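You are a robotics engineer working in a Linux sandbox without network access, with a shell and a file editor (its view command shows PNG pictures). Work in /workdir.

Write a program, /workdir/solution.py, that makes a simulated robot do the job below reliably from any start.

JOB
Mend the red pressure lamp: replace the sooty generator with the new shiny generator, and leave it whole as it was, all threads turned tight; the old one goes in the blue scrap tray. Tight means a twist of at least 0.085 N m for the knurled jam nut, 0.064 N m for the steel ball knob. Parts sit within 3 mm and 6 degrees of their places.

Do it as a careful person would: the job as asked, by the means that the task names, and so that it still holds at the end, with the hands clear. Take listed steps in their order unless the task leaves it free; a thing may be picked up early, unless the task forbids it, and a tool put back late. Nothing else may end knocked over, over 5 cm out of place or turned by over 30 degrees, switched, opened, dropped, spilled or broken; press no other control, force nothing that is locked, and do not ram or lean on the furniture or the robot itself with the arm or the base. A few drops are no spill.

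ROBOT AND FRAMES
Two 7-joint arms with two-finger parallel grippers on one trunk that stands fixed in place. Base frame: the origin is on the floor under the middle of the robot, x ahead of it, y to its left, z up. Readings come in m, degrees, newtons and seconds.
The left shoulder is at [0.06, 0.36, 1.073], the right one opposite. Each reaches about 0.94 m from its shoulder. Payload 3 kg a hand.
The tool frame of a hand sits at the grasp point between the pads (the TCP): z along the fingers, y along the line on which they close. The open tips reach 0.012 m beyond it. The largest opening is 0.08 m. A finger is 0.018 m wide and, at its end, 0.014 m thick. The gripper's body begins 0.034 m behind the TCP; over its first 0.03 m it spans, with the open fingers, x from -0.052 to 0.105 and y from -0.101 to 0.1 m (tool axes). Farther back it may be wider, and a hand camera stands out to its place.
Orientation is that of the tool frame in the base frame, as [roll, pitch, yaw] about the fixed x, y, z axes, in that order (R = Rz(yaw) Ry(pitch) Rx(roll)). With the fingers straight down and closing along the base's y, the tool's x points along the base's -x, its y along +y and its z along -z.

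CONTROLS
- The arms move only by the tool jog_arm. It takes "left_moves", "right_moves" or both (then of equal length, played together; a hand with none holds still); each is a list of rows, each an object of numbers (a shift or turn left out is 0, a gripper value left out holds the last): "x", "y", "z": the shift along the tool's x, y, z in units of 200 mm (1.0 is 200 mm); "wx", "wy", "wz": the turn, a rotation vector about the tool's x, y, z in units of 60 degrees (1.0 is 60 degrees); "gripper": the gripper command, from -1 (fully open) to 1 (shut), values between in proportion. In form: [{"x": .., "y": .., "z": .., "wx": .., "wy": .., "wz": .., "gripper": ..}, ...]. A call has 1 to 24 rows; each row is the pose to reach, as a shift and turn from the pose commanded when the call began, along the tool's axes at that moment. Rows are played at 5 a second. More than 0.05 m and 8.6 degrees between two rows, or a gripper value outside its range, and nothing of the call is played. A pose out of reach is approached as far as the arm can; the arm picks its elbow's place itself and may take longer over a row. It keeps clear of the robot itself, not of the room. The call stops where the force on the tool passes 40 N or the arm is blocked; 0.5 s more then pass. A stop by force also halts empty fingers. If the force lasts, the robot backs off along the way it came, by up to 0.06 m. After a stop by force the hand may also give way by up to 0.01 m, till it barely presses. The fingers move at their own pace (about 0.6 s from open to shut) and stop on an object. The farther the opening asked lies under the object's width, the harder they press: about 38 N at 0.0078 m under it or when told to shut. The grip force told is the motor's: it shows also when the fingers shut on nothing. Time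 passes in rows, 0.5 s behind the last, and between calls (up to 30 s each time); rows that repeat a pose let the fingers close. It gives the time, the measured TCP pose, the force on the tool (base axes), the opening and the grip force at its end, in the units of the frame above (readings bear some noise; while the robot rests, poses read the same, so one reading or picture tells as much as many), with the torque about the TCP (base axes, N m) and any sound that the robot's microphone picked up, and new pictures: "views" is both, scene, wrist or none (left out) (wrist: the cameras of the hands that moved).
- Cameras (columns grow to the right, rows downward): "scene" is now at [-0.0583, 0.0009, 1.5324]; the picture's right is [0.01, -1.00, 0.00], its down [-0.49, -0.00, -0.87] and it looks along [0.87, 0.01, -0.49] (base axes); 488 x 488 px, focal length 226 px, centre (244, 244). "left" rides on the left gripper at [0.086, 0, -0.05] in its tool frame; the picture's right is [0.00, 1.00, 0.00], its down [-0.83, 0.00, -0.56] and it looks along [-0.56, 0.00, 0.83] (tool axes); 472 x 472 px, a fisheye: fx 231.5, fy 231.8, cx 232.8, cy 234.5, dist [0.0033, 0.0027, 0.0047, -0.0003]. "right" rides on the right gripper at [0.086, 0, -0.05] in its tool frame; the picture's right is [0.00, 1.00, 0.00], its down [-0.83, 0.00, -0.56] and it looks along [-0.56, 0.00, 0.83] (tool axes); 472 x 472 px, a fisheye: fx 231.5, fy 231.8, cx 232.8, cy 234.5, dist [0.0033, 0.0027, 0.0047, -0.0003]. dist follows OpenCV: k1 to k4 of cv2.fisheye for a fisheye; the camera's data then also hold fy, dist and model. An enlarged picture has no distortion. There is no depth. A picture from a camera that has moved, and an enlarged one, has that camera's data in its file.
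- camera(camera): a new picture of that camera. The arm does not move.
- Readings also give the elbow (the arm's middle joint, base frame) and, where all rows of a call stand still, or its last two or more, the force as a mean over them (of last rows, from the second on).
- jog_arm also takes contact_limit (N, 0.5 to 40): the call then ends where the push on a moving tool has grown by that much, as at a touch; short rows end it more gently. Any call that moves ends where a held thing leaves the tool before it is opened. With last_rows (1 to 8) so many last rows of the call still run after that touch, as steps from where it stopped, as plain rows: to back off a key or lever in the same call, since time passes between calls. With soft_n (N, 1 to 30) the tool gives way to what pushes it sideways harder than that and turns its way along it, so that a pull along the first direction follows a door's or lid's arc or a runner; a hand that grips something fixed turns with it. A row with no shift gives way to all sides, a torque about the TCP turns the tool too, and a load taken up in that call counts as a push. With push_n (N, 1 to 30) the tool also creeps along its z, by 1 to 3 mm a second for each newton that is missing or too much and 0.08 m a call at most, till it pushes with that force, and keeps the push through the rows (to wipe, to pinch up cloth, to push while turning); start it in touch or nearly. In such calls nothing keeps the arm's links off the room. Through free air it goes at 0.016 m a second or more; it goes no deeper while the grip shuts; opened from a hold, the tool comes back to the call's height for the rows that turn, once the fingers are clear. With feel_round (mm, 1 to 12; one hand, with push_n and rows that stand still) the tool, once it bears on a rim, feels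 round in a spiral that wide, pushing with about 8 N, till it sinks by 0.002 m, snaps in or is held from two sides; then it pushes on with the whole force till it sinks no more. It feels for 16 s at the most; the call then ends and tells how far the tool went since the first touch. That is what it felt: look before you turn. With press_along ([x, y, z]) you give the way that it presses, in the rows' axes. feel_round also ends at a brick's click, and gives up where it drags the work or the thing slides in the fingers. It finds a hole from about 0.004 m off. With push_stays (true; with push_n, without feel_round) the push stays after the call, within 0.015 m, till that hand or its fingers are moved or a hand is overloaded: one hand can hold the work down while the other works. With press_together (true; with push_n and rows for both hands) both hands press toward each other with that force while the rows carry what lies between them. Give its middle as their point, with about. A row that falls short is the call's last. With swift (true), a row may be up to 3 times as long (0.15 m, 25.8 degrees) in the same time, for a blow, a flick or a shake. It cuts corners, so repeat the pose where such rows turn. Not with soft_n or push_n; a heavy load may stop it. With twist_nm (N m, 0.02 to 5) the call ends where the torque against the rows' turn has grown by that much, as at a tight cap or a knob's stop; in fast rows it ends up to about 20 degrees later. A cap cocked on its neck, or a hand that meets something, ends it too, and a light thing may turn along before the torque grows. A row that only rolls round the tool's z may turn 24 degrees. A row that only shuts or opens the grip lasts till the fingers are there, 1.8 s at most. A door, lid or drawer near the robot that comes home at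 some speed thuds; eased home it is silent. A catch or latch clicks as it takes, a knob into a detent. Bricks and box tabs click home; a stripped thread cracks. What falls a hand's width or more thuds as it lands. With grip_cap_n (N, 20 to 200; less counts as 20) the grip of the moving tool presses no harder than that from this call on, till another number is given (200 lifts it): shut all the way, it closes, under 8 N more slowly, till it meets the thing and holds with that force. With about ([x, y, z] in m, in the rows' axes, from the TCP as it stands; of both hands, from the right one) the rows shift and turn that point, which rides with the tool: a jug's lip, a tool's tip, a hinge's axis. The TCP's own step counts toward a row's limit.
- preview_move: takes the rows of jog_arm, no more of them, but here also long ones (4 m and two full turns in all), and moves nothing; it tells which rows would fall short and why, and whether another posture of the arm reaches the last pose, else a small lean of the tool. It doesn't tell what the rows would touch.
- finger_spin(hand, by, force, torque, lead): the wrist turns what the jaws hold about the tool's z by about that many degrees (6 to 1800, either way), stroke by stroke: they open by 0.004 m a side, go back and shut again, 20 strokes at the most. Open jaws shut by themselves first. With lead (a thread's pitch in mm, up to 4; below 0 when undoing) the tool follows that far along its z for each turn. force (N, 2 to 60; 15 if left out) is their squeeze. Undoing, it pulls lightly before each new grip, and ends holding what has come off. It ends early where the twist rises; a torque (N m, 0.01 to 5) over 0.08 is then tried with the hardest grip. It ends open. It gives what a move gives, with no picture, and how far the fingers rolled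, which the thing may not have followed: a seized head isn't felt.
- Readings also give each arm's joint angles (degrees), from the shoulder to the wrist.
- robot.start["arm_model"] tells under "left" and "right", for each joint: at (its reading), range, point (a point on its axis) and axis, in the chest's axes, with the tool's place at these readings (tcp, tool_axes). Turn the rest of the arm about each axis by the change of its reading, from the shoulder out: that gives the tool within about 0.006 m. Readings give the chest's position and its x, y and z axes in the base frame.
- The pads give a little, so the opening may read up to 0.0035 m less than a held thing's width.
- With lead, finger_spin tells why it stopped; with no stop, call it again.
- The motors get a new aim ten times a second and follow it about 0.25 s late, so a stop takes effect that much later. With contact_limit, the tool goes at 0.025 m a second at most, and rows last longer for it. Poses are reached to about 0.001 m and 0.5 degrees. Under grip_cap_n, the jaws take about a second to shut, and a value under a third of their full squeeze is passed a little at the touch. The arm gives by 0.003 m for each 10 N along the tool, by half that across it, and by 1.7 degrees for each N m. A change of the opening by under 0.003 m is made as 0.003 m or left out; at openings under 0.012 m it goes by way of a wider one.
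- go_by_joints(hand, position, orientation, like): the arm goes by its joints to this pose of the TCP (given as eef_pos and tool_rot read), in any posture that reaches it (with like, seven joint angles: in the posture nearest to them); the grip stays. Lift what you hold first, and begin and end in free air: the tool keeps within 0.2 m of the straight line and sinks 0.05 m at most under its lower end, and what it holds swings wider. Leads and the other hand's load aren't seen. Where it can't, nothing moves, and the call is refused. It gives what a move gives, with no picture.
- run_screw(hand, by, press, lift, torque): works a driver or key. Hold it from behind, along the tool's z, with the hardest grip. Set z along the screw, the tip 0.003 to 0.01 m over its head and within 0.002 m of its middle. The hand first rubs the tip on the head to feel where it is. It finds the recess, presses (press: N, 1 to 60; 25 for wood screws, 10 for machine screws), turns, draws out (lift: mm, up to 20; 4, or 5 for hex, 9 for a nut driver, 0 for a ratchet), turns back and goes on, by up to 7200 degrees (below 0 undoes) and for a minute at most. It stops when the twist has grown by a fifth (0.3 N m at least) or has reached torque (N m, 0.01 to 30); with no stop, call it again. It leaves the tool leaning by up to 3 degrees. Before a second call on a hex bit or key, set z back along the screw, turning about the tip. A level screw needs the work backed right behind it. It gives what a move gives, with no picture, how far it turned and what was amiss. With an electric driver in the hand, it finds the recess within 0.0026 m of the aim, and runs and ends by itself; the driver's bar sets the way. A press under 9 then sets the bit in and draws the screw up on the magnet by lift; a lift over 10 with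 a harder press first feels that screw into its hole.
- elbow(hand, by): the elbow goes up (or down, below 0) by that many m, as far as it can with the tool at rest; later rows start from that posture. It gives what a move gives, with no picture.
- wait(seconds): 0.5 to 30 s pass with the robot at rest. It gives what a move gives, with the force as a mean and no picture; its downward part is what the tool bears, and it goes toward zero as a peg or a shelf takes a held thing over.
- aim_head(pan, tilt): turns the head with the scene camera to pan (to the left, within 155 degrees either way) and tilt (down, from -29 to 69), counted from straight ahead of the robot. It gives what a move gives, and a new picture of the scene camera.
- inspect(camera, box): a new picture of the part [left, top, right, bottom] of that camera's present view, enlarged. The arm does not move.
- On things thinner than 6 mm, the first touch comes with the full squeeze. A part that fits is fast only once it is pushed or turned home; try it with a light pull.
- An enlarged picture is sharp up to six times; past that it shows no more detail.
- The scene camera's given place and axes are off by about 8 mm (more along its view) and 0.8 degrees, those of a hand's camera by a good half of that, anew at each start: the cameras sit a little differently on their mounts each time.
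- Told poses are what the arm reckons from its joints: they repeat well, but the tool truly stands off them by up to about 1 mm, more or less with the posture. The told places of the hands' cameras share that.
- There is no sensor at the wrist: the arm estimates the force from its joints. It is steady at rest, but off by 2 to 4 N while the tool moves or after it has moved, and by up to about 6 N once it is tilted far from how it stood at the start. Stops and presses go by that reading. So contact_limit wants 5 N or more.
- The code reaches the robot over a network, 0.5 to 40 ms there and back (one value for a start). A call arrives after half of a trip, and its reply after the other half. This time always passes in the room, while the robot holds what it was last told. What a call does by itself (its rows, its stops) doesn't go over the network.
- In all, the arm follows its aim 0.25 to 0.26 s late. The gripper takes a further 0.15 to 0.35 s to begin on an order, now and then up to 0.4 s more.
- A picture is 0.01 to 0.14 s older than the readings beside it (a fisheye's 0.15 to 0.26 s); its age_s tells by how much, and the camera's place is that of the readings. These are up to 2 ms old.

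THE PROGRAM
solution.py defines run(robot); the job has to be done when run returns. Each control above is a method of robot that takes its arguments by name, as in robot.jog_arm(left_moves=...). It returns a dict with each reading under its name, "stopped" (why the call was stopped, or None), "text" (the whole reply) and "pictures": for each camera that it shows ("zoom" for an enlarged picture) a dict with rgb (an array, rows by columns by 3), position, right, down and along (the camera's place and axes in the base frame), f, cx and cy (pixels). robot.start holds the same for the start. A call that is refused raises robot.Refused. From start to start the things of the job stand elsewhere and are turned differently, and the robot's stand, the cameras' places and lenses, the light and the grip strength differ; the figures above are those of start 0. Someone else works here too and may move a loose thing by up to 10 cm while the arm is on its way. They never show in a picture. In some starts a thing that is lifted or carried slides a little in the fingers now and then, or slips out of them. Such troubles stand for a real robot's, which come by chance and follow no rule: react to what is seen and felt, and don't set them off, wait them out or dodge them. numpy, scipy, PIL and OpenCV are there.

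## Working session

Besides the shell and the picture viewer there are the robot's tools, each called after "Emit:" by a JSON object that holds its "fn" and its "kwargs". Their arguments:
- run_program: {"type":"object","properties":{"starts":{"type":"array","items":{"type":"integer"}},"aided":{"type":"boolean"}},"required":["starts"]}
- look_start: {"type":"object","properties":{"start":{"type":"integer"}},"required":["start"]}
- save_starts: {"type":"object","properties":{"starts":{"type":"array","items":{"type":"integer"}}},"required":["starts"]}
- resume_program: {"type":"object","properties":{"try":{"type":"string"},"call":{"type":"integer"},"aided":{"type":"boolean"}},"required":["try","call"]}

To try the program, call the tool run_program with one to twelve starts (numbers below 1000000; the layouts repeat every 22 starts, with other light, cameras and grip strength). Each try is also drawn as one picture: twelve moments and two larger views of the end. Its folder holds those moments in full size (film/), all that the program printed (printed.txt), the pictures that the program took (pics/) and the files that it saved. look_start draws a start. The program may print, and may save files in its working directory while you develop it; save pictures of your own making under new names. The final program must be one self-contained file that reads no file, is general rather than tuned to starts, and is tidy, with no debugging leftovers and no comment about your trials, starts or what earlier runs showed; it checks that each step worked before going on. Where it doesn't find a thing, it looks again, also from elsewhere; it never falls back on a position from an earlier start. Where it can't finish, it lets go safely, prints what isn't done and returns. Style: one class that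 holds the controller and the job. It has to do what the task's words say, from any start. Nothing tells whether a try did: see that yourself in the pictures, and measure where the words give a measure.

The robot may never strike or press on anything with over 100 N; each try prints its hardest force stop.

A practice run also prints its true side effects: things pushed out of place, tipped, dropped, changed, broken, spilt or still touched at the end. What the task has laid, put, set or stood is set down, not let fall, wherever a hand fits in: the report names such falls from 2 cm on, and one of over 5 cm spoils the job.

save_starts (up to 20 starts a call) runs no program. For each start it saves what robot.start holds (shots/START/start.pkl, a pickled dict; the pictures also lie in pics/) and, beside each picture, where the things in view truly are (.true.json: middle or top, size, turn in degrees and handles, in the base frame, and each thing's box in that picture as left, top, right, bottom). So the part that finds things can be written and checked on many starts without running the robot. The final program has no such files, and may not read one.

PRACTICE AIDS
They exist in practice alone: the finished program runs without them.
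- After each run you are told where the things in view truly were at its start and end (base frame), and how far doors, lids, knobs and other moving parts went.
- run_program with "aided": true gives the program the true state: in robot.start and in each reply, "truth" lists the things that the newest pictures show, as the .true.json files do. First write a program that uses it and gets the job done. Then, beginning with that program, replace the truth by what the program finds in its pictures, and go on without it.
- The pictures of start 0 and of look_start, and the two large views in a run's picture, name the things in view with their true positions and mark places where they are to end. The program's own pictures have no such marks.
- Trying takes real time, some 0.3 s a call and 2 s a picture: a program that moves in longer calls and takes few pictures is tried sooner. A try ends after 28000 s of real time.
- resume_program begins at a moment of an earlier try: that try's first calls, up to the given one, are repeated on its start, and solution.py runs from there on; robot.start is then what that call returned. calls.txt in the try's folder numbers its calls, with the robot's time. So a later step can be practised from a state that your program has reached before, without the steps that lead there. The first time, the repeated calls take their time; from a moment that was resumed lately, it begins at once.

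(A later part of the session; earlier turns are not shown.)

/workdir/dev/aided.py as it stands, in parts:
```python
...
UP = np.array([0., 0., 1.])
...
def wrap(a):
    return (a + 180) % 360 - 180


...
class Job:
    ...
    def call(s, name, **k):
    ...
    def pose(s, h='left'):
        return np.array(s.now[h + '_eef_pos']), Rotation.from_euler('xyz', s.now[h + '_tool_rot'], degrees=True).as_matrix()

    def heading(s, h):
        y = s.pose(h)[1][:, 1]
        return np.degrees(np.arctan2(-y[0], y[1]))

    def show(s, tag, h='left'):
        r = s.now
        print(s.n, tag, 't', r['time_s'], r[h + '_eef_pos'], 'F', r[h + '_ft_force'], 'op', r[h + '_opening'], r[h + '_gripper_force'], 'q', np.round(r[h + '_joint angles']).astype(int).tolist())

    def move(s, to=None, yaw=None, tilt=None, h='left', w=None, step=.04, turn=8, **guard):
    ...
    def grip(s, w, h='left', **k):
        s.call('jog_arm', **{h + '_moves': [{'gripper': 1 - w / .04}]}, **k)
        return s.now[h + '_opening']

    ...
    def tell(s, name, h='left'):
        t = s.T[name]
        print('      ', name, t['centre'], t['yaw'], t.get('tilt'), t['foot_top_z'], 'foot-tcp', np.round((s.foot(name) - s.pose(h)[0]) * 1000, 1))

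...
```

```bash
cd /workdir; for r in 037_start16 037_start7; do ls -l --time-style=full-iso runs/$r | cut -c30-; ls -l --time-style=full-iso runs/$r/pics | sed -n '2p;$p' | cut -c30-; ls runs/$r/pics | wc -l; done; grep -v "   pic" runs/037_start16/printed.txt | cut -c1-170
```

```text
676 1970-01-01 00:00:00.000000000 +0000 calls.txt
096 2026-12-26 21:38:37.360703063 +0000 film
394 1970-01-01 00:00:00.000000000 +0000 film.png
096 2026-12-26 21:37:51.432701384 +0000 pics
755 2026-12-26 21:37:51.440701384 +0000 printed.txt
118 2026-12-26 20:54:42.675507619 +0000 solution.py
69 1970-01-01 00:00:00.000000000 +0000 000_left.json
76 1970-01-01 00:00:00.000000000 +0000 582_zoom.png
146

651 1970-01-01 00:00:00.000000000 +0000 calls.txt
096 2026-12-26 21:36:55.736699348 +0000 film
879 1970-01-01 00:00:00.000000000 +0000 film.png
096 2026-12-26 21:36:04.397211487 +0000 pics
489 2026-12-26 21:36:04.404697472 +0000 printed.txt
118 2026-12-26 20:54:42.304606753 +0000 solution.py
71 1970-01-01 00:00:00.000000000 +0000 000_left.json
36 1970-01-01 00:00:00.000000000 +0000 580_zoom.png
146
1 home t 1.9 [0.5004, -0.2992, 1.1498] F [-0.2, 0.3, 0.1] op 0.08 0.2 q [24, -35, -19, 148, 9, 41, -40]
       steel ball knob [0.755, 0.06, 1.103] -90.0 0 [1.092, 1.115] foot-tcp [  0.3  -0.6 -44.9]
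12 spin -800.0 t 76.7 [0.7552, 0.0597, 1.1088] F [-0.1, -0.9, 1.0] op 0.0385 0.0 q [26, 48, -6, 41, 4, 92, 102]
13 spin -720.0 t 140.2 [0.7554, 0.0593, 1.1108] F [-0.4, -1.0, 0.2] op 0.0384 0.1 q [27, 47, -8, 43, 6, 91, 102]
      !! stopped 14 it has come off its thread and is still held
14 spin -720.0 t 200.7 [0.7554, 0.0601, 1.1186] F [1.0, -0.5, -0.4] op 0.0244 20.7 q [27, 47, -8, 41, 6, 92, 102]
       steel ball knob [0.74, 0.192, 1.138] -180.0 0 [1.127, 1.15] foot-tcp [  0.2   1.1 -15.1]
18 held t 208.2 [0.7398, 0.1909, 1.1421] F [-0.1, -1.1, 0.5] op 0.0241 33.9 q [5, 29, 13, 68, -6, 84, -72]
       steel ball knob [0.739, 0.188, 0.863] 179.0 1 [0.852, 0.875] foot-tcp [  0.    0.8 -14.9]
22 held t 213.4 [0.739, 0.1872, 0.8669] F [0.7, -0.5, -0.1] op 0.0241 34.0 q [4, 41, 12, 90, -9, 50, -71]
24 set steel ball knob dz 0.3 t 216.7 [0.74, 0.1897, 0.8472] F [-0.1, -1.7, 1.3] op 0.0241 34.1 q [5, 43, 11, 90, -10, 48, -70]
       red enamel hood [0.755, 0.06, 1.064] -90.0 0 [1.038, 1.091] foot-tcp [  0.2   0.2 -89.6]
34 grip red enamel hood t 228.8 [0.7556, 0.0604, 1.0828] F [0.7, 0.4, 1.3] op 0.0574 21.1 q [19, 44, 9, 51, -6, 85, -20]
       red enamel hood [0.707, 0.28, 1.142] -114.0 0 [1.115, 1.169] foot-tcp [ -0.5   0.5 -44.6]
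39 held t 234.4 [0.7075, 0.2795, 1.1596] F [-0.8, -0.1, -1.2] op 0.0574 20.6 q [0, 17, 9, 83, -3, 80, -62]
       red enamel hood [0.708, 0.28, 0.878] -114.0 0 [0.851, 0.905] foot-tcp [ -0.5  -0.2 -45.2]
43 held t 239.5 [0.7085, 0.2802, 0.8962] F [0.1, -0.6, -0.1] op 0.0574 21.2 q [0, 30, 8, 103, -6, 47, -60]
45 set red enamel hood dz -0.5 t 242.7 [0.7092, 0.2796, 0.8767] F [-0.3, 0.1, 1.6] op 0.0574 21.4 q [0, 32, 8, 103, -6, 45, -59]
       lamp [0.755 0.06  0.832] 0.0 0
       dusty glass globe [0.755, 0.06, 0.995] -90.0 0 [0.945, 1.045] foot-tcp [  32.9  -31.8 -156.9]
58 grip dusty glass globe t 259.3 [0.721, 0.0929, 1.0426] F [0.9, 1.2, 8.0] op 0.004 35.0 q [25, 26, 7, 93, -55, 62, -76]
59 SHORT 0.0043 t 262.2 [0.7222, 0.0929, 1.2129] F [-0.1, 3.0, -0.6] op 0.0039 34.7 q [26, 22, 8, 77, -49, 76, -92]
       dusty glass globe [0.811, 0.223, 1.169] -102.0 1 [1.119, 1.22] foot-tcp [ 24.2 -38.3 -98.6]
62 held t 264.7 [0.7868, 0.2613, 1.2176] F [-0.7, 2.0, -1.2] op 0.004 34.7 q [8, 14, 4, 91, -43, 46, -115]
       dusty glass globe [0.809, 0.22, 0.922] -102.0 1 [0.871, 0.973] foot-tcp [ 24.3 -38.2 -99.6]
66 held t 277.1 [0.7847, 0.2582, 0.9706] F [-0.5, 2.3, -0.6] op 0.004 34.6 q [12, 28, -3, 102, -66, 28, -85]
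68 set dusty glass globe dz -2.0 t 281.3 [0.7855, 0.2583, 0.9296] F [-1.4, 2.1, 0.9] op 0.0039 35.2 q [14, 33, -5, 101, -72, 26, -78]
       lamp [0.755 0.06  0.832] 0.0 0
       tarnished burner [0.742, 0.06, 1.024] -90.0 0 [0.945, 1.103] foot-tcp [  -0.3    0.  -180.9]
83 grip tarnished burner t 298.9 [0.7552, 0.0598, 1.0753] F [0.2, -1.9, 1.2] op 0.0056 35.3 q [24, 43, -1, 53, 1, 83, 23]
84  t 302.2 [0.6801, -0.0287, 0.9866] F [-0.2, -1.8, -0.5] op 0.0 25.1 q [72, 31, -46, 111, 131, 25, -119]
86 touch t 308.3 [0.741, 0.0229, 0.961] F [-0.8, -1.5, -0.4] op 0.0 25.5 q [65, 46, -42, 92, 128, 24, -108]
87 press t 309.0 [0.7413, 0.0231, 0.961] F [-0.6, -0.9, 5.0] op 0.0 25.5 q [65, 46, -42, 92, 128, 24, -108]
      !! 88 heard: pop
88 popped t 310.9 [0.7552, 0.0596, 1.0874] F [-0.2, -0.8, 0.6] op 0.0056 34.9 q [24, 45, -1, 50, 1, 86, 23]
       tarnished burner [0.742, 0.061, 1.053] -90.0 0 [0.974, 1.132] foot-tcp [  -0.6    0.8 -130.2]
94 held t 319.4 [0.7553, 0.0602, 1.1042] F [0.8, -0.7, -0.2] op 0.0056 35.4 q [24, 46, -1, 44, 1, 90, 23]
       tarnished burner [0.797, 0.222, 1.052] -90.0 1 [0.973, 1.131] foot-tcp [-1.000e-01  1.300e+00 -1.302e+02]
98 held t 323.6 [0.8098, 0.2207, 1.1032] F [0.8, -1.1, 0.3] op 0.0056 35.1 q [12, 47, -2, 43, 2, 89, 10]
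       tarnished burner [0.796, 0.219, 0.964] -90.0 0 [0.884, 1.043] foot-tcp [  -1.1    0.5 -130.9]
102 held t 329.4 [0.8098, 0.2185, 1.0149] F [-0.6, -0.1, -0.2] op 0.0056 34.9 q [12, 45, -2, 59, 2, 75, 10]
104 set tarnished burner dz -0.6 t 334.3 [0.8107, 0.2196, 0.9653] F [0.5, -1.2, 1.8] op 0.0056 35.1 q [12, 47, -2, 63, 2, 70, 10]
       lamp [0.755 0.061 0.832] 0.0 0
       preheater cup [0.728, 0.061, 0.984] -90.0 0 [0.978, 0.991] foot-tcp [  0.5   0.1 -80. ]
117 grip preheater cup t 346.4 [0.7283, 0.0607, 0.9981] F [-0.5, -0.8, 0.9] op 0.0253 20.7 q [24, 37, 0, 75, 0, 68, 24]
       preheater cup [0.784, 0.061, 1.053] -90.0 2 [1.046, 1.06] foot-tcp [  1.1   0.8 -21. ]
121 held t 350.6 [0.7829, 0.0602, 1.067] F [-0.2, -0.7, 0.6] op 0.0253 20.7 q [22, 52, 0, 40, 0, 86, 23]
       preheater cup [0.782, 0.061, 0.975] -90.0 1 [0.968, 0.982] foot-tcp [ -0.2   0.6 -20.5]
125 held t 353.7 [0.7822, 0.0604, 0.9885] F [0.4, -1.6, 1.4] op 0.0253 20.5 q [22, 53, 1, 50, 0, 77, 23]
127 set preheater cup dz 0.0 t 356.9 [0.7826, 0.0608, 0.9675] F [0.0, -0.1, 1.6] op 0.0253 20.7 q [22, 53, 0, 52, 0, 75, 23]
       lamp [0.755 0.061 0.832] 0.0 0
       knurled jam nut [0.728, 0.06, 0.963] -90.0 0 [0.948, 0.978] foot-tcp [  0.3  -0.9 -92.1]
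142 stroke 0 t 376.9 [0.7279, 0.0612, 0.9696] F [-2.3, -0.1, 2.3] op 0.0204 17.2 q [33, 43, 2, 75, -48, 76, -65]
170 stroke 7 t 432.1 [0.7274, 0.0604, 0.9712] F [-3.6, 3.2, 2.3] op 0.0196 20.3 q [33, 43, 2, 74, -48, 76, -65]
198 stroke 14 t 488.2 [0.7273, 0.0614, 0.9737] F [-3.0, 2.1, 1.8] op 0.0203 20.2 q [33, 43, 1, 75, -48, 76, -66]
226 stroke 21 t 543.9 [0.7288, 0.0612, 0.9753] F [-0.9, 1.1, 2.0] op 0.0206 21.6 q [33, 43, 1, 74, -47, 76, -66]
       lamp [0.754 0.063 0.832] 3.0 0
       knurled jam nut [0.728, 0.062, 0.968] 64.0 0 [0.953, 0.983] foot-tcp [  0.7   1.  -22.7]
       knurled jam nut [0.665, 0.171, 1.055] 44.0 1 [1.04, 1.07] foot-tcp [ -1.    0.7 -24.5]
238 held t 557.9 [0.666, 0.1703, 1.0645] F [0.3, 2.1, -0.6] op 0.0204 26.8 q [12, 5, 1, 126, -63, 10, -108]
       knurled jam nut [0.665, 0.171, 0.877] 44.0 1 [0.862, 0.892] foot-tcp [ -0.9   0.7 -24.3]
242 held t 567.3 [0.6659, 0.1703, 0.8863] F [1.2, 3.4, -0.8] op 0.0204 28.0 q [13, 26, 1, 116, -119, 11, -51]
244 set knurled jam nut dz 0.2 t 571.2 [0.6663, 0.1695, 0.8565] F [3.3, 1.9, 0.5] op 0.0204 27.9 q [13, 29, 2, 114, -127, 13, -43]
       lamp [0.754 0.063 0.832] 3.0 0
253  t 583.0 [0.7074, 0.0366, 1.0079] F [0.6, -1.4, -0.8] op 0.03 0.0 q [60, 33, -34, 102, 134, 34, -128]
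257 grip old t 587.0 [0.7273, 0.061, 1.0043] F [-0.4, -1.1, -0.9] op 0.005 31.0 q [61, 39, -35, 94, 134, 33, -124]
       sooty generator [0.728, 0.062, 1.017] -88.0 0 [0.976, 1.058] foot-tcp [  0.3   0.5 -56. ]
260 held t 589.9 [0.7277, 0.0615, 1.032] F [0.0, -1.4, 0.2] op 0.005 31.4 q [61, 36, -35, 94, 130, 31, -120]
262 over t 593.7 [0.675, -0.1301, 1.0716] F [-0.3, -2.0, -1.4] op 0.005 31.1 q [65, 30, -56, 92, 25, 72, -35]
tray {'name': 'scrap', 'top': [0.81, -0.145, 0.836], 'size': [0.119, 0.084], 'yaw': -90.0}
264 lay t 595.6 [0.8102, -0.1443, 0.9871] F [0.3, -1.5, 0.0] op 0.005 31.3 q [34, 62, -39, 42, 22, 85, -79]
tray {'name': 'scrap', 'top': [0.81, -0.145, 0.836], 'size': [0.119, 0.084], 'yaw': -90.0}
       sooty generator [0.81, -0.159, 0.984] -9.0 82 [0.971, 0.997] foot-tcp [ -0.3 -14.4 -15.9]
267 held t 596.7 [0.8103, -0.1446, 0.9869] F [0.0, -1.8, -0.6] op 0.005 31.4 q [34, 62, -39, 42, 22, 85, -79]
269 laid t 606.1 [0.8102, -0.1305, 0.8493] F [0.5, -1.8, -0.5] op 0.005 31.2 q [34, 72, -34, 43, 22, 75, -77]
       sooty generator [0.81, -0.145, 0.847] -8.0 82 [0.834, 0.859] foot-tcp [ -0.2 -14.5 -15.3]
271 held t 607.2 [0.8102, -0.1305, 0.8493] F [0.3, -2.1, -0.8] op 0.005 31.7 q [34, 72, -34, 43, 22, 75, -77]
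       sooty generator [0.811, -0.144, 0.84] 2.0 92 [0.831, 0.849] foot-tcp [   1.4  -13.9 -200.9]
       shiny generator [0.695, -0.075, 0.877] -90.0 0 [0.836, 0.918] foot-tcp [  -0.3   -0.7 -100.9]
286 grip shiny generator t 628.4 [0.6951, -0.0753, 0.897] F [0.4, -0.7, 0.5] op 0.0053 34.9 q [41, 53, -10, 64, 9, 64, 91]
       lamp [0.754 0.063 0.832] 3.0 0
       shiny generator [0.728, 0.061, 1.023] -90.0 0 [0.982, 1.063] foot-tcp [ -0.3   0.5 -60.6]
293 held t 635.4 [0.7283, 0.0605, 1.0426] F [0.3, -0.8, 2.5] op 0.0053 34.7 q [35, 37, -15, 71, 9, 73, 80]
       shiny generator [0.727, 0.061, 1.01] -90.0 0 [0.969, 1.05] foot-tcp [ -0.1   0.5 -60.4]
297 held t 638.6 [0.7271, 0.0605, 1.0294] F [-0.3, -0.9, 2.2] op 0.0053 35.2 q [35, 37, -15, 72, 10, 73, 80]
299 set shiny generator dz 0.8 t 642.0 [0.7275, 0.061, 1.0092] F [0.5, -0.7, 2.6] op 0.0053 34.6 q [35, 38, -15, 74, 9, 69, 79]
       knurled jam nut [0.665, 0.17, 0.847] 44.0 0 [0.832, 0.862] foot-tcp [ -0.6  -0.3 -73.4]
312 grip knurled jam nut t 659.6 [0.6648, 0.1708, 0.8558] F [0.2, 2.0, -0.7] op 0.0206 27.2 q [14, 29, 1, 114, -128, 13, -42]
       lamp [0.754 0.063 0.832] 3.0 0
       knurled jam nut [0.729, 0.063, 1.063] 107.0 0 [1.048, 1.078] foot-tcp [  1.1   1.5 -23.5]
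318 held t 666.5 [0.7279, 0.0615, 1.0715] F [-0.4, 0.9, 1.2] op 0.0204 27.6 q [34, 39, 2, 68, -46, 84, -73]
       knurled jam nut [0.726, 0.061, 1.028] 106.0 1 [1.013, 1.043] foot-tcp [  0.1   1.3 -23.6]
322 held t 670.2 [0.7259, 0.0597, 1.0366] F [-0.9, 1.1, -0.1] op 0.0204 27.0 q [33, 39, 2, 72, -47, 80, -70]
324 set knurled jam nut dz -0.6 t 675.7 [0.7274, 0.0599, 0.9765] F [0.1, 0.5, 3.2] op 0.0204 27.5 q [33, 43, 2, 74, -48, 76, -66]
325 stroke 0 t 678.2 [0.7253, 0.0611, 0.9759] F [1.8, 0.9, 0.9] op 0.0206 26.9 q [16, 28, 3, 105, -76, 8, -99]
349 stroke 6 t 725.5 [0.7269, 0.0615, 0.9738] F [0.1, 3.0, -1.3] op 0.0203 17.1 q [16, 28, 4, 105, -75, 8, -100]
373 stroke 12 t 772.3 [0.7267, 0.0628, 0.9722] F [-2.1, 4.0, -1.6] op 0.0198 17.5 q [17, 28, 3, 105, -76, 8, -99]
398 stroke 18 t 822.6 [0.7269, 0.0628, 0.9717] F [0.2, 3.2, 4.1] op 0.0203 34.8 q [17, 29, 3, 105, -76, 8, -98]
      !! stopped 403 stopped in row 24 (left hand): the torque grew by the amount asked; the commanded pose is now the measured one
twist stop 19 -118.24142164343371 172.5707107140182
404 stroke 19 t 834.6 [0.7273, 0.0628, 0.9695] F [1.6, 1.2, -0.1] op 0.0195 35.0 q [17, 29, 3, 104, -76, 8, -98]
      !! stopped 409 stopped in row 17 (left hand): the torque grew by the amount asked; the commanded pose is now the measured one
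twist stop 20 -117.81764907015624 -163.6710799830964
      !! stopped 410 stopped in row 4 (left hand): the torque grew by the amount asked; the commanded pose is now the measured one
twist stop 20 -163.6710799830964 -169.67120264024365
410 stroke 20 t 846.5 [0.7287, 0.0625, 0.9705] F [1.3, 1.1, 0.0] op 0.0193 35.3 q [23, 28, 2, 103, -72, 26, -85]
       lamp [0.758 0.054 0.832] -22.0 0
       knurled jam nut [0.733, 0.064, 0.963] 81.0 0 [0.948, 0.978] foot-tcp [   4.9    1.3 -124.4]
       lamp [0.758 0.054 0.832] -22.0 0
       preheater cup [0.782, 0.047, 0.954] -112.0 0 [0.947, 0.96] foot-tcp [  0.    0.1 -70.4]
427 grip preheater cup t 865.1 [0.7818, 0.047, 0.9669] F [-0.6, -0.6, 0.8] op 0.0256 20.6 q [22, 56, 3, 48, -2, 77, 2]
       preheater cup [0.733, 0.065, 1.054] -113.0 1 [1.047, 1.06] foot-tcp [  0.6   0.8 -19.8]
431 held t 870.0 [0.7324, 0.0642, 1.0668] F [-0.2, -1.4, 1.7] op 0.0255 19.7 q [21, 36, 4, 67, -2, 77, 3]
       preheater cup [0.733, 0.063, 1.029] -113.0 1 [1.023, 1.036] foot-tcp [  0.9   0.3 -19.5]
435 held t 873.2 [0.7321, 0.0627, 1.0425] F [-0.6, -0.4, 0.8] op 0.0255 19.8 q [22, 37, 4, 70, -2, 74, 3]
437 set preheater cup dz 0.2 t 877.8 [0.7325, 0.0639, 0.9977] F [0.5, -1.0, 1.3] op 0.0255 20.0 q [21, 38, 4, 74, -2, 68, 3]
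       tarnished burner [0.797, 0.22, 0.914] -90.0 0 [0.835, 0.993] foot-tcp [ 3.000e-01 -1.000e-01 -1.762e+02]
449 grip tarnished burner t 889.5 [0.8097, 0.22, 0.9657] F [-0.5, -1.5, -0.2] op 0.0056 34.4 q [11, 47, -1, 64, 1, 70, 10]
       lamp [0.758 0.054 0.832] -22.0 0
       tarnished burner [0.747, 0.059, 1.053] -112.0 1 [0.974, 1.133] foot-tcp [   0.8    0.3 -131.4]
456 held t 897.2 [0.758, 0.0539, 1.1054] F [-0.7, 0.0, 1.1] op 0.0056 34.6 q [22, 48, 3, 41, -2, 91, 2]
       tarnished burner [0.746, 0.059, 1.046] -111.0 1 [0.966, 1.125] foot-tcp [   0.3    0.7 -131.5]
460 held t 899.7 [0.7576, 0.0537, 1.0975] F [-0.9, -1.0, 1.0] op 0.0056 35.0 q [22, 47, 3, 43, -2, 89, 3]
NO CONTACT
462 set tarnished burner dz -0.9 t 902.5 [0.7577, 0.0536, 1.0769] F [-1.1, -1.6, 3.2] op 0.0056 35.1 q [22, 46, 3, 49, -2, 85, 3]
      !! 463 heard: snap
463 push t 905.9 [0.7579, 0.0534, 1.0756] F [-3.4, -0.1, 24.7] op 0.0056 35.2 q [22, 45, 3, 52, -2, 83, 3]
       lamp [0.758 0.054 0.832] -22.0 0
       tarnished burner [0.746, 0.059, 1.024] -111.0 0 [0.945, 1.103] foot-tcp [   0.6    1.6 -207.3]
       dusty glass globe [0.811, 0.22, 0.882] -102.0 0 [0.832, 0.932] foot-tcp [  24.   -42.1 -156.2]
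479 grip dusty glass globe t 923.5 [0.7874, 0.2616, 0.9293] F [-1.0, 2.5, 1.8] op 0.004 33.7 q [10, 33, -2, 101, -72, 28, -79]
       lamp [0.758 0.054 0.832] -22.0 0
       dusty glass globe [0.76, 0.057, 1.169] -105.0 0 [1.118, 1.219] foot-tcp [ 20.7 -40.8 -98.4]
485 held t 931.6 [0.7393, 0.0978, 1.2164] F [0.5, 2.4, -1.6] op 0.004 33.5 q [15, 15, 14, 89, -48, 54, -108]
       dusty glass globe [0.759, 0.053, 1.046] -105.0 0 [0.996, 1.097] foot-tcp [ 20.9 -41.3 -97.8]
489 held t 938.8 [0.7381, 0.0943, 1.0938] F [0.0, 1.7, -0.6] op 0.004 33.6 q [16, 20, 11, 99, -57, 44, -94]
491 set dusty glass globe dz 1.0 t 943.5 [0.7371, 0.0956, 1.0438] F [0.8, 1.7, -0.7] op 0.004 33.0 q [17, 23, 10, 101, -62, 40, -88]
       red enamel hood [0.708, 0.28, 0.858] -114.0 0 [0.832, 0.885] foot-tcp [ -0.9  -1.1 -88.7]
504 grip red enamel hood t 959.7 [0.7083, 0.28, 0.876] F [1.4, -0.8, -0.1] op 0.0574 20.6 q [2, 32, 6, 104, -4, 45, -60]
       lamp [0.758 0.054 0.832] -22.0 0
       red enamel hood [0.761, 0.055, 1.142] -111.0 5 [1.109, 1.174] foot-tcp [  2.4   0.2 -50.2]
511 held t 968.5 [0.7586, 0.0548, 1.1592] F [0.0, 0.2, 0.3] op 0.0574 20.0 q [19, 44, 11, 41, -8, 90, -41]
       red enamel hood [0.756, 0.054, 1.101] -111.0 1 [1.073, 1.129] foot-tcp [  0.8  -0.2 -45.5]
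515 held t 973.4 [0.7552, 0.0542, 1.1185] F [-0.9, -0.6, -0.8] op 0.0574 21.0 q [19, 47, 10, 42, -8, 90, -41]
NO CONTACT
517 set red enamel hood dz -1.3 t 977.0 [0.7571, 0.0542, 1.0822] F [0.1, -0.9, 0.7] op 0.0574 21.0 q [18, 46, 11, 48, -7, 86, -41]
       steel ball knob [0.74, 0.191, 0.843] 179.0 0 [0.832, 0.855] foot-tcp [  1.   -0.6 -55.4]
529 grip steel ball knob t 989.1 [0.7401, 0.1914, 0.8463] F [-0.2, -0.9, 2.0] op 0.0244 21.0 q [5, 43, 11, 90, -10, 48, -71]
       lamp [0.758 0.054 0.832] -22.0 0
       steel ball knob [0.759, 0.054, 1.135] -91.0 3 [1.122, 1.147] foot-tcp [  1.3   0.5 -15.2]
535 held t 997.6 [0.7577, 0.0535, 1.1372] F [-0.5, -0.9, 1.8] op 0.0244 20.8 q [22, 45, 3, 42, -2, 89, 24]
       steel ball knob [0.758, 0.053, 1.123] -90.0 2 [1.111, 1.135] foot-tcp [  1.9   0.1 -14.5]
539 held t 1000.1 [0.7561, 0.0529, 1.1255] F [-0.2, -0.4, 1.8] op 0.0244 20.6 q [22, 46, 3, 42, -2, 90, 25]
541 set steel ball knob dz -0.4 t 1003.2 [0.7566, 0.0535, 1.1121] F [3.1, -2.3, 1.8] op 0.0244 20.2 q [22, 47, 3, 42, -2, 90, 24]
542 spin 1080.0 t 1068.5 [0.7587, 0.0535, 1.1092] F [0.6, -0.9, 1.5] op 0.0385 0.1 q [15, 50, 21, 40, -16, 92, -153]
543 spin 940.0 t 1132.5 [0.758, 0.0539, 1.1072] F [0.1, -1.2, 1.6] op 0.0384 0.0 q [12, 50, 26, 41, -19, 92, -192]
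      !! stopped 544 the twist at the wrist rose to the torque asked for
544 spin 112.0 t 1158.1 [0.7581, 0.0535, 1.107] F [0.2, -0.7, 0.7] op 0.0387 0.2 q [18, 50, 14, 39, -10, 92, -91]
       steel ball knob [0.759, 0.054, 1.103] -89.0 0 [1.092, 1.115] foot-tcp [  0.9   0.5 -15. ]
```

```bash
cd /workdir; grep -E "twist stop|stroke (18|19|20|21)|lamp \[" runs/037_start7/printed.txt | cut -c1-160 | sed -n 6,16p; cat > solution.py <<'EOF'
import sys; sys.path.insert(0,'/workdir/dev')
from aided import *
def run(robot):
    s=Job(robot); s.call('wait',seconds=.5)
    s.aim['left']=[s.heading('left')-(360 if s.heading('left')>0 else 0),-45]
    G=np.array([0.7265,0.1087,0.970])
    def tr():
        s.call('camera',camera='left'); s.tell('knurled jam nut'); s.tell('red lamp fount')
    def twist(step,n,press):
        p,R=s.pose(); rows=[]
        path=[(press/2,0),(press,0),(press,0)]+[(press,-step*(i+1)) for i in range(n)]+[(press,-step*n),(0,-step*n)]
        for d,a in path:
            v=[*(R.T@(-d*UP)/.2),*(R.T@UP*a/60)]
            rows.append(dict(zip(('x','y','z','wx','wy','wz'),map(float,v))))
        a=s.heading('left')
        r=s.call('jog_arm',left_moves=rows,twist_nm=.25)
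        s.show('turned %.1f M %s'%(wrap(s.heading('left')-a),r['left_moment'])); tr()
        s.aim['left'][0]+=wrap(s.heading('left')-s.aim['left'][0])
        return r['stopped']
    s.move(G,-118); s.grip(0,grip_cap_n=200); tr()
    twist(3,19,.007)
    twist(1.5,8,.007)
    twist(1.5,8,.007)
    s.grip(.031); s.show('open'); tr()
    s.move(G,-118); s.show('back'); s.grip(0,grip_cap_n=200); tr()
    twist(1.5,8,.007)
    twist(1.5,8,.007)
    twist(3,10,.007)
    s.grip(.031); s.show('open'); tr()
EOF
```

```text
       lamp [0.654 0.01  0.832] 0.0 0
   pic 133 lamp ['nerator', 'ter cup', 's globe', 'el hood', 'jam nut', ' burner', 'll knob', 'nerator', 'scrap', 'p fount', 'r board', 'ler cap', 'ap tray', 'o
       lamp [0.654 0.01  0.832] 0.0 0
226 stroke 21 t 517.5 [0.6268, 0.0103, 0.9757] F [0.8, -1.6, -0.2] op 0.0205 17.8 q [33, 34, 12, 88, -50, 80, -55]
   pic 231 lamp ['nerator', 'ter cup', 's globe', 'el hood', 'jam nut', ' burner', 'll knob', 'nerator', 'scrap', 'p fount', 'r board', 'ler cap', 'ap tray', 'o
       lamp [0.653 0.012 0.832] 4.0 0
   pic 250 lamp ['nerator', 'ter cup', 's globe', 'el hood', 'jam nut', ' burner', 'll knob', 'nerator', 'scrap', 'p fount', 'r board', 'ler cap', 'ap tray', 'o
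       lamp [0.653 0.012 0.832] 5.0 0
   pic 291 lamp ['nerator', 'ter cup', 's globe', 'el hood', 'jam nut', ' burner', 'll knob', 'nerator', 'scrap', 'p fount', 'r board', 'ler cap', 'ap tray', 'o
       lamp [0.653 0.012 0.832] 4.0 0
   pic 316 lamp ['nerator', 'ter cup', 's globe', 'el hood', 'jam nut', ' burner', 'll knob', 'nerator', 'scrap', 'p fount', 'r board', 'ler cap', 'or tube', 'j
```

Emit:
{"fn": "resume_program", "kwargs": {"try": "runs/029_start2", "call": 522, "aided": true}}

```text
start 2: the program ran to its end; ended at 914 s after 23 calls; force stops 0; side effects: none; picture: runs/038_start2/film.png
truly, at the start (base frame, m): shiny generator middle [0.695, -0.025, 0.877], turned -90.0 degrees; preheater cup middle [0.728, 0.11, 0.984], turned -90.0 degrees; dusty glass globe middle [0.755, 0.11, 0.995], turned -90.0 degrees; red enamel hood middle [0.755, 0.11, 1.064], turned -90.0 degrees; knurled jam nut middle [0.728, 0.11, 0.963], turned -90.0 degrees; tarnished burner middle [0.742, 0.11, 1.024], turned -90.0 degrees; steel ball knob middle [0.755, 0.11, 1.103], turned -90.0 degrees; scrap top [0.761, -0.067, 0.836], turned 93.0 degrees
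truly, at the end (base frame, m): shiny generator middle [0.727, 0.109, 0.989], turned 173.0 degrees; preheater cup middle [0.779, 0.105, 0.954], turned -94.0 degrees; dusty glass globe middle [0.81, 0.271, 0.882], turned -10.0 degrees; red enamel hood middle [0.709, 0.33, 0.858], turned -114.0 degrees; knurled jam nut middle [0.727, 0.109, 0.963], turned 94.0 degrees; tarnished burner middle [0.797, 0.269, 0.914], turned -89.0 degrees; steel ball knob middle [0.74, 0.24, 0.843], turned -13.0 degrees; sooty generator middle [0.755, -0.073, 0.84], turned 180.0 degrees; scrap top [0.761, -0.067, 0.836], turned 92.0 degrees; red lamp fount middle [0.753, 0.107, 0.896], turned -94.0 degrees; repair board middle [0.755, 0.11, 0.833], turned -90.0 degrees; blue scrap tray middle [0.761, -0.067, 0.843], turned 92.0 degrees; filler cap middle [0.963, 0.147, 0.968], turned -90.0 degrees; pressure lantern middle [1.04, 0.15, 1.052], turned -90.0 degrees; looped generator tube middle [1.03, 0.146, 1.069], turned -90.0 degrees; fuel valve wheel middle [1.054, 0.074, 0.989], turned to 0.0 degrees (shut 0.0, open 180.0)
truly, parts that move: fuel valve wheel turns from 0 (shut) to 180 (open) degrees: 0 at the start, 0 to 0 on the way, 0 at the end
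 -2, 107, -75, 22, -83]
       knurled jam nut [0.727, 0.109, 0.963] 93.0 0 [0.948, 0.978] foot-tcp [ -0.6   0.2 -21.8]
       red lamp fount [0.754, 0.107, 0.896] -94.0 0 [0.834, 0.958] foot-tcp [  26.4   -1.8 -135.8]
11 open t 904.8 [0.7275, 0.1088, 0.9696] F [2.4, 0.5, -0.1] op 0.0313 0.1 q [23, 26, -2, 107, -75, 22, -83]
       knurled jam nut [0.727, 0.109, 0.963] 93.0 0 [0.948, 0.978] foot-tcp [ -0.5   0.2 -21.6]
       red lamp fount [0.754, 0.107, 0.896] -94.0 0 [0.834, 0.958] foot-tcp [  26.5   -1.8 -135.6]
13 back t 906.7 [0.727, 0.1082, 0.9702] F [0.1, 0.7, 0.1] op 0.0313 0.0 q [31, 38, -1, 84, -48, 70, -65]
       knurled jam nut [0.727, 0.109, 0.963] 93.0 0 [0.948, 0.978] foot-tcp [ -0.1   1.1 -22.2]
       red lamp fount [0.753, 0.107, 0.896] -94.0 0 [0.834, 0.958] foot-tcp [  25.9   -0.9 -136.2]
      !! stopped 16 stopped in row 6 (left hand): the torque grew by the amount asked; the commanded pose is now the measured one
16 turned -0.8 M [-0.02, -0.1, 0.08] t 909.4 [0.7272, 0.1081, 0.9702] F [1.2, 1.2, 0.0] op 0.02 38.6 q [31, 37, -1, 85, -48, 69, -65]
       knurled jam nut [0.727, 0.109, 0.963] 93.0 0 [0.948, 0.978] foot-tcp [ -0.2   0.9 -22.2]
       red lamp fount [0.753, 0.107, 0.896] -94.0 0 [0.834, 0.958] foot-tcp [  25.8   -1.1 -136.2]
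      !! stopped 18 stopped in row 6 (left hand): the torque grew by the amount asked; the commanded pose is now the measured one
18 turned -0.9 M [0.01, 0.03, 0.34] t 910.9 [0.7272, 0.1081, 0.9702] F [2.9, 1.0, 0.3] op 0.02 38.6 q [31, 37, -1, 85, -49, 68, -65]
       knurled jam nut [0.727, 0.109, 0.963] 92.0 0 [0.948, 0.978] foot-tcp [ -0.2   0.9 -22.2]
       red lamp fount [0.753, 0.107, 0.896] -94.0 0 [0.834, 0.958] foot-tcp [  25.8   -1.1 -136.2]
      !! stopped 20 stopped in row 5 (left hand): the torque grew by the amount asked; the commanded pose is now the measured one
20 turned -0.5 M [-0.01, -0.11, 0.35] t 912.4 [0.7273, 0.1083, 0.9701] F [-1.8, 3.0, 0.6] op 0.02 39.5 q [31, 37, -1, 86, -49, 68, -66]
       knurled jam nut [0.727, 0.109, 0.963] 94.0 0 [0.948, 0.978] foot-tcp [ -0.3   0.7 -22.1]
       red lamp fount [0.753, 0.107, 0.896] -94.0 0 [0.834, 0.958] foot-tcp [  25.7   -1.3 -136.1]
22 open t 913.7 [0.7273, 0.1083, 0.97] F [1.2, 0.8, -0.7] op 0.0311 0.0 q [31, 37, -1, 86, -49, 68, -66]
       knurled jam nut [0.727, 0.109, 0.963] 94.0 0 [0.948, 0.978] foot-tcp [ -0.3   0.7 -22. ]
       red lamp fount [0.753, 0.107, 0.896] -94.0 0 [0.834, 0.958] foot-tcp [  25.7   -1.3 -136. ]
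```

```bash
cd /workdir; cut -c1-190 runs/038_start2/printed.txt | head -14; grep -E "twist stop|stroke (18|19|20|21)" runs/037_start7/printed.txt | cut -c1-160
```

```text
       knurled jam nut [0.726, 0.109, 0.963] 139.0 0 [0.948, 0.978] foot-tcp [ -0.5   0.  -22.4]
       red lamp fount [0.753, 0.108, 0.896] -92.0 0 [0.834, 0.958] foot-tcp [  26.5   -1.  -136.4]
      !! stopped 5 stopped in row 21 (left hand): the torque grew by the amount asked; the commanded pose is now the measured one
5 turned -49.7 M [0.15, -0.04, 0.11] t 900.7 [0.7275, 0.1087, 0.9699] F [2.4, -0.8, -0.2] op 0.02 39.6 q [23, 26, -2, 107, -73, 24, -84]
       knurled jam nut [0.727, 0.109, 0.963] 93.0 0 [0.948, 0.978] foot-tcp [ -0.5   0.3 -21.9]
       red lamp fount [0.754, 0.107, 0.896] -94.0 0 [0.834, 0.958] foot-tcp [  26.5   -1.7 -135.9]
      !! stopped 7 stopped in row 6 (left hand): the torque grew by the amount asked; the commanded pose is now the measured one
7 turned -1.0 M [0.11, -0.05, 0.09] t 902.3 [0.7275, 0.1087, 0.9698] F [2.4, 0.4, 0.0] op 0.0203 38.9 q [23, 26, -2, 107, -74, 23, -83]
       knurled jam nut [0.727, 0.109, 0.963] 92.0 0 [0.948, 0.978] foot-tcp [ -0.5   0.3 -21.8]
       red lamp fount [0.754, 0.107, 0.896] -94.0 0 [0.834, 0.958] foot-tcp [  26.5   -1.7 -135.8]
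      !! stopped 9 stopped in row 6 (left hand): the torque grew by the amount asked; the commanded pose is now the measured one
9 turned -0.5 M [0.11, 0.11, 0.14] t 903.9 [0.7276, 0.1088, 0.9698] F [3.2, 0.5, 0.0] op 0.0203 38.5 q [23, 26, -2, 107, -75, 22, -83]
       knurled jam nut [0.727, 0.109, 0.963] 93.0 0 [0.948, 0.978] foot-tcp [ -0.6   0.2 -21.8]
       red lamp fount [0.754, 0.107, 0.896] -94.0 0 [0.834, 0.958] foot-tcp [  26.4   -1.8 -135.8]
226 stroke 21 t 517.5 [0.6268, 0.0103, 0.9757] F [0.8, -1.6, -0.2] op 0.0205 17.8 q [33, 34, 12, 88, -50, 80, -55]
398 stroke 18 t 785.1 [0.6265, 0.0093, 0.9713] F [-0.1, -1.8, 1.9] op 0.0203 30.4 q [19, 19, 10, 116, -89, 15, -80]
403 stroke 19 t 796.2 [0.6252, 0.0106, 0.9698] F [-2.7, -1.5, 5.2] op 0.0197 30.8 q [20, 19, 10, 117, -90, 16, -79]
twist stop 20 -118.41764907015622 -126.1
twist stop 20 -126.1 -132.3289200169036
409 stroke 20 t 804.3 [0.6272, 0.0088, 0.9687] F [0.6, 1.6, 0.5] op 0.0203 31.0 q [32, 29, 12, 98, -57, 68, -60]
```

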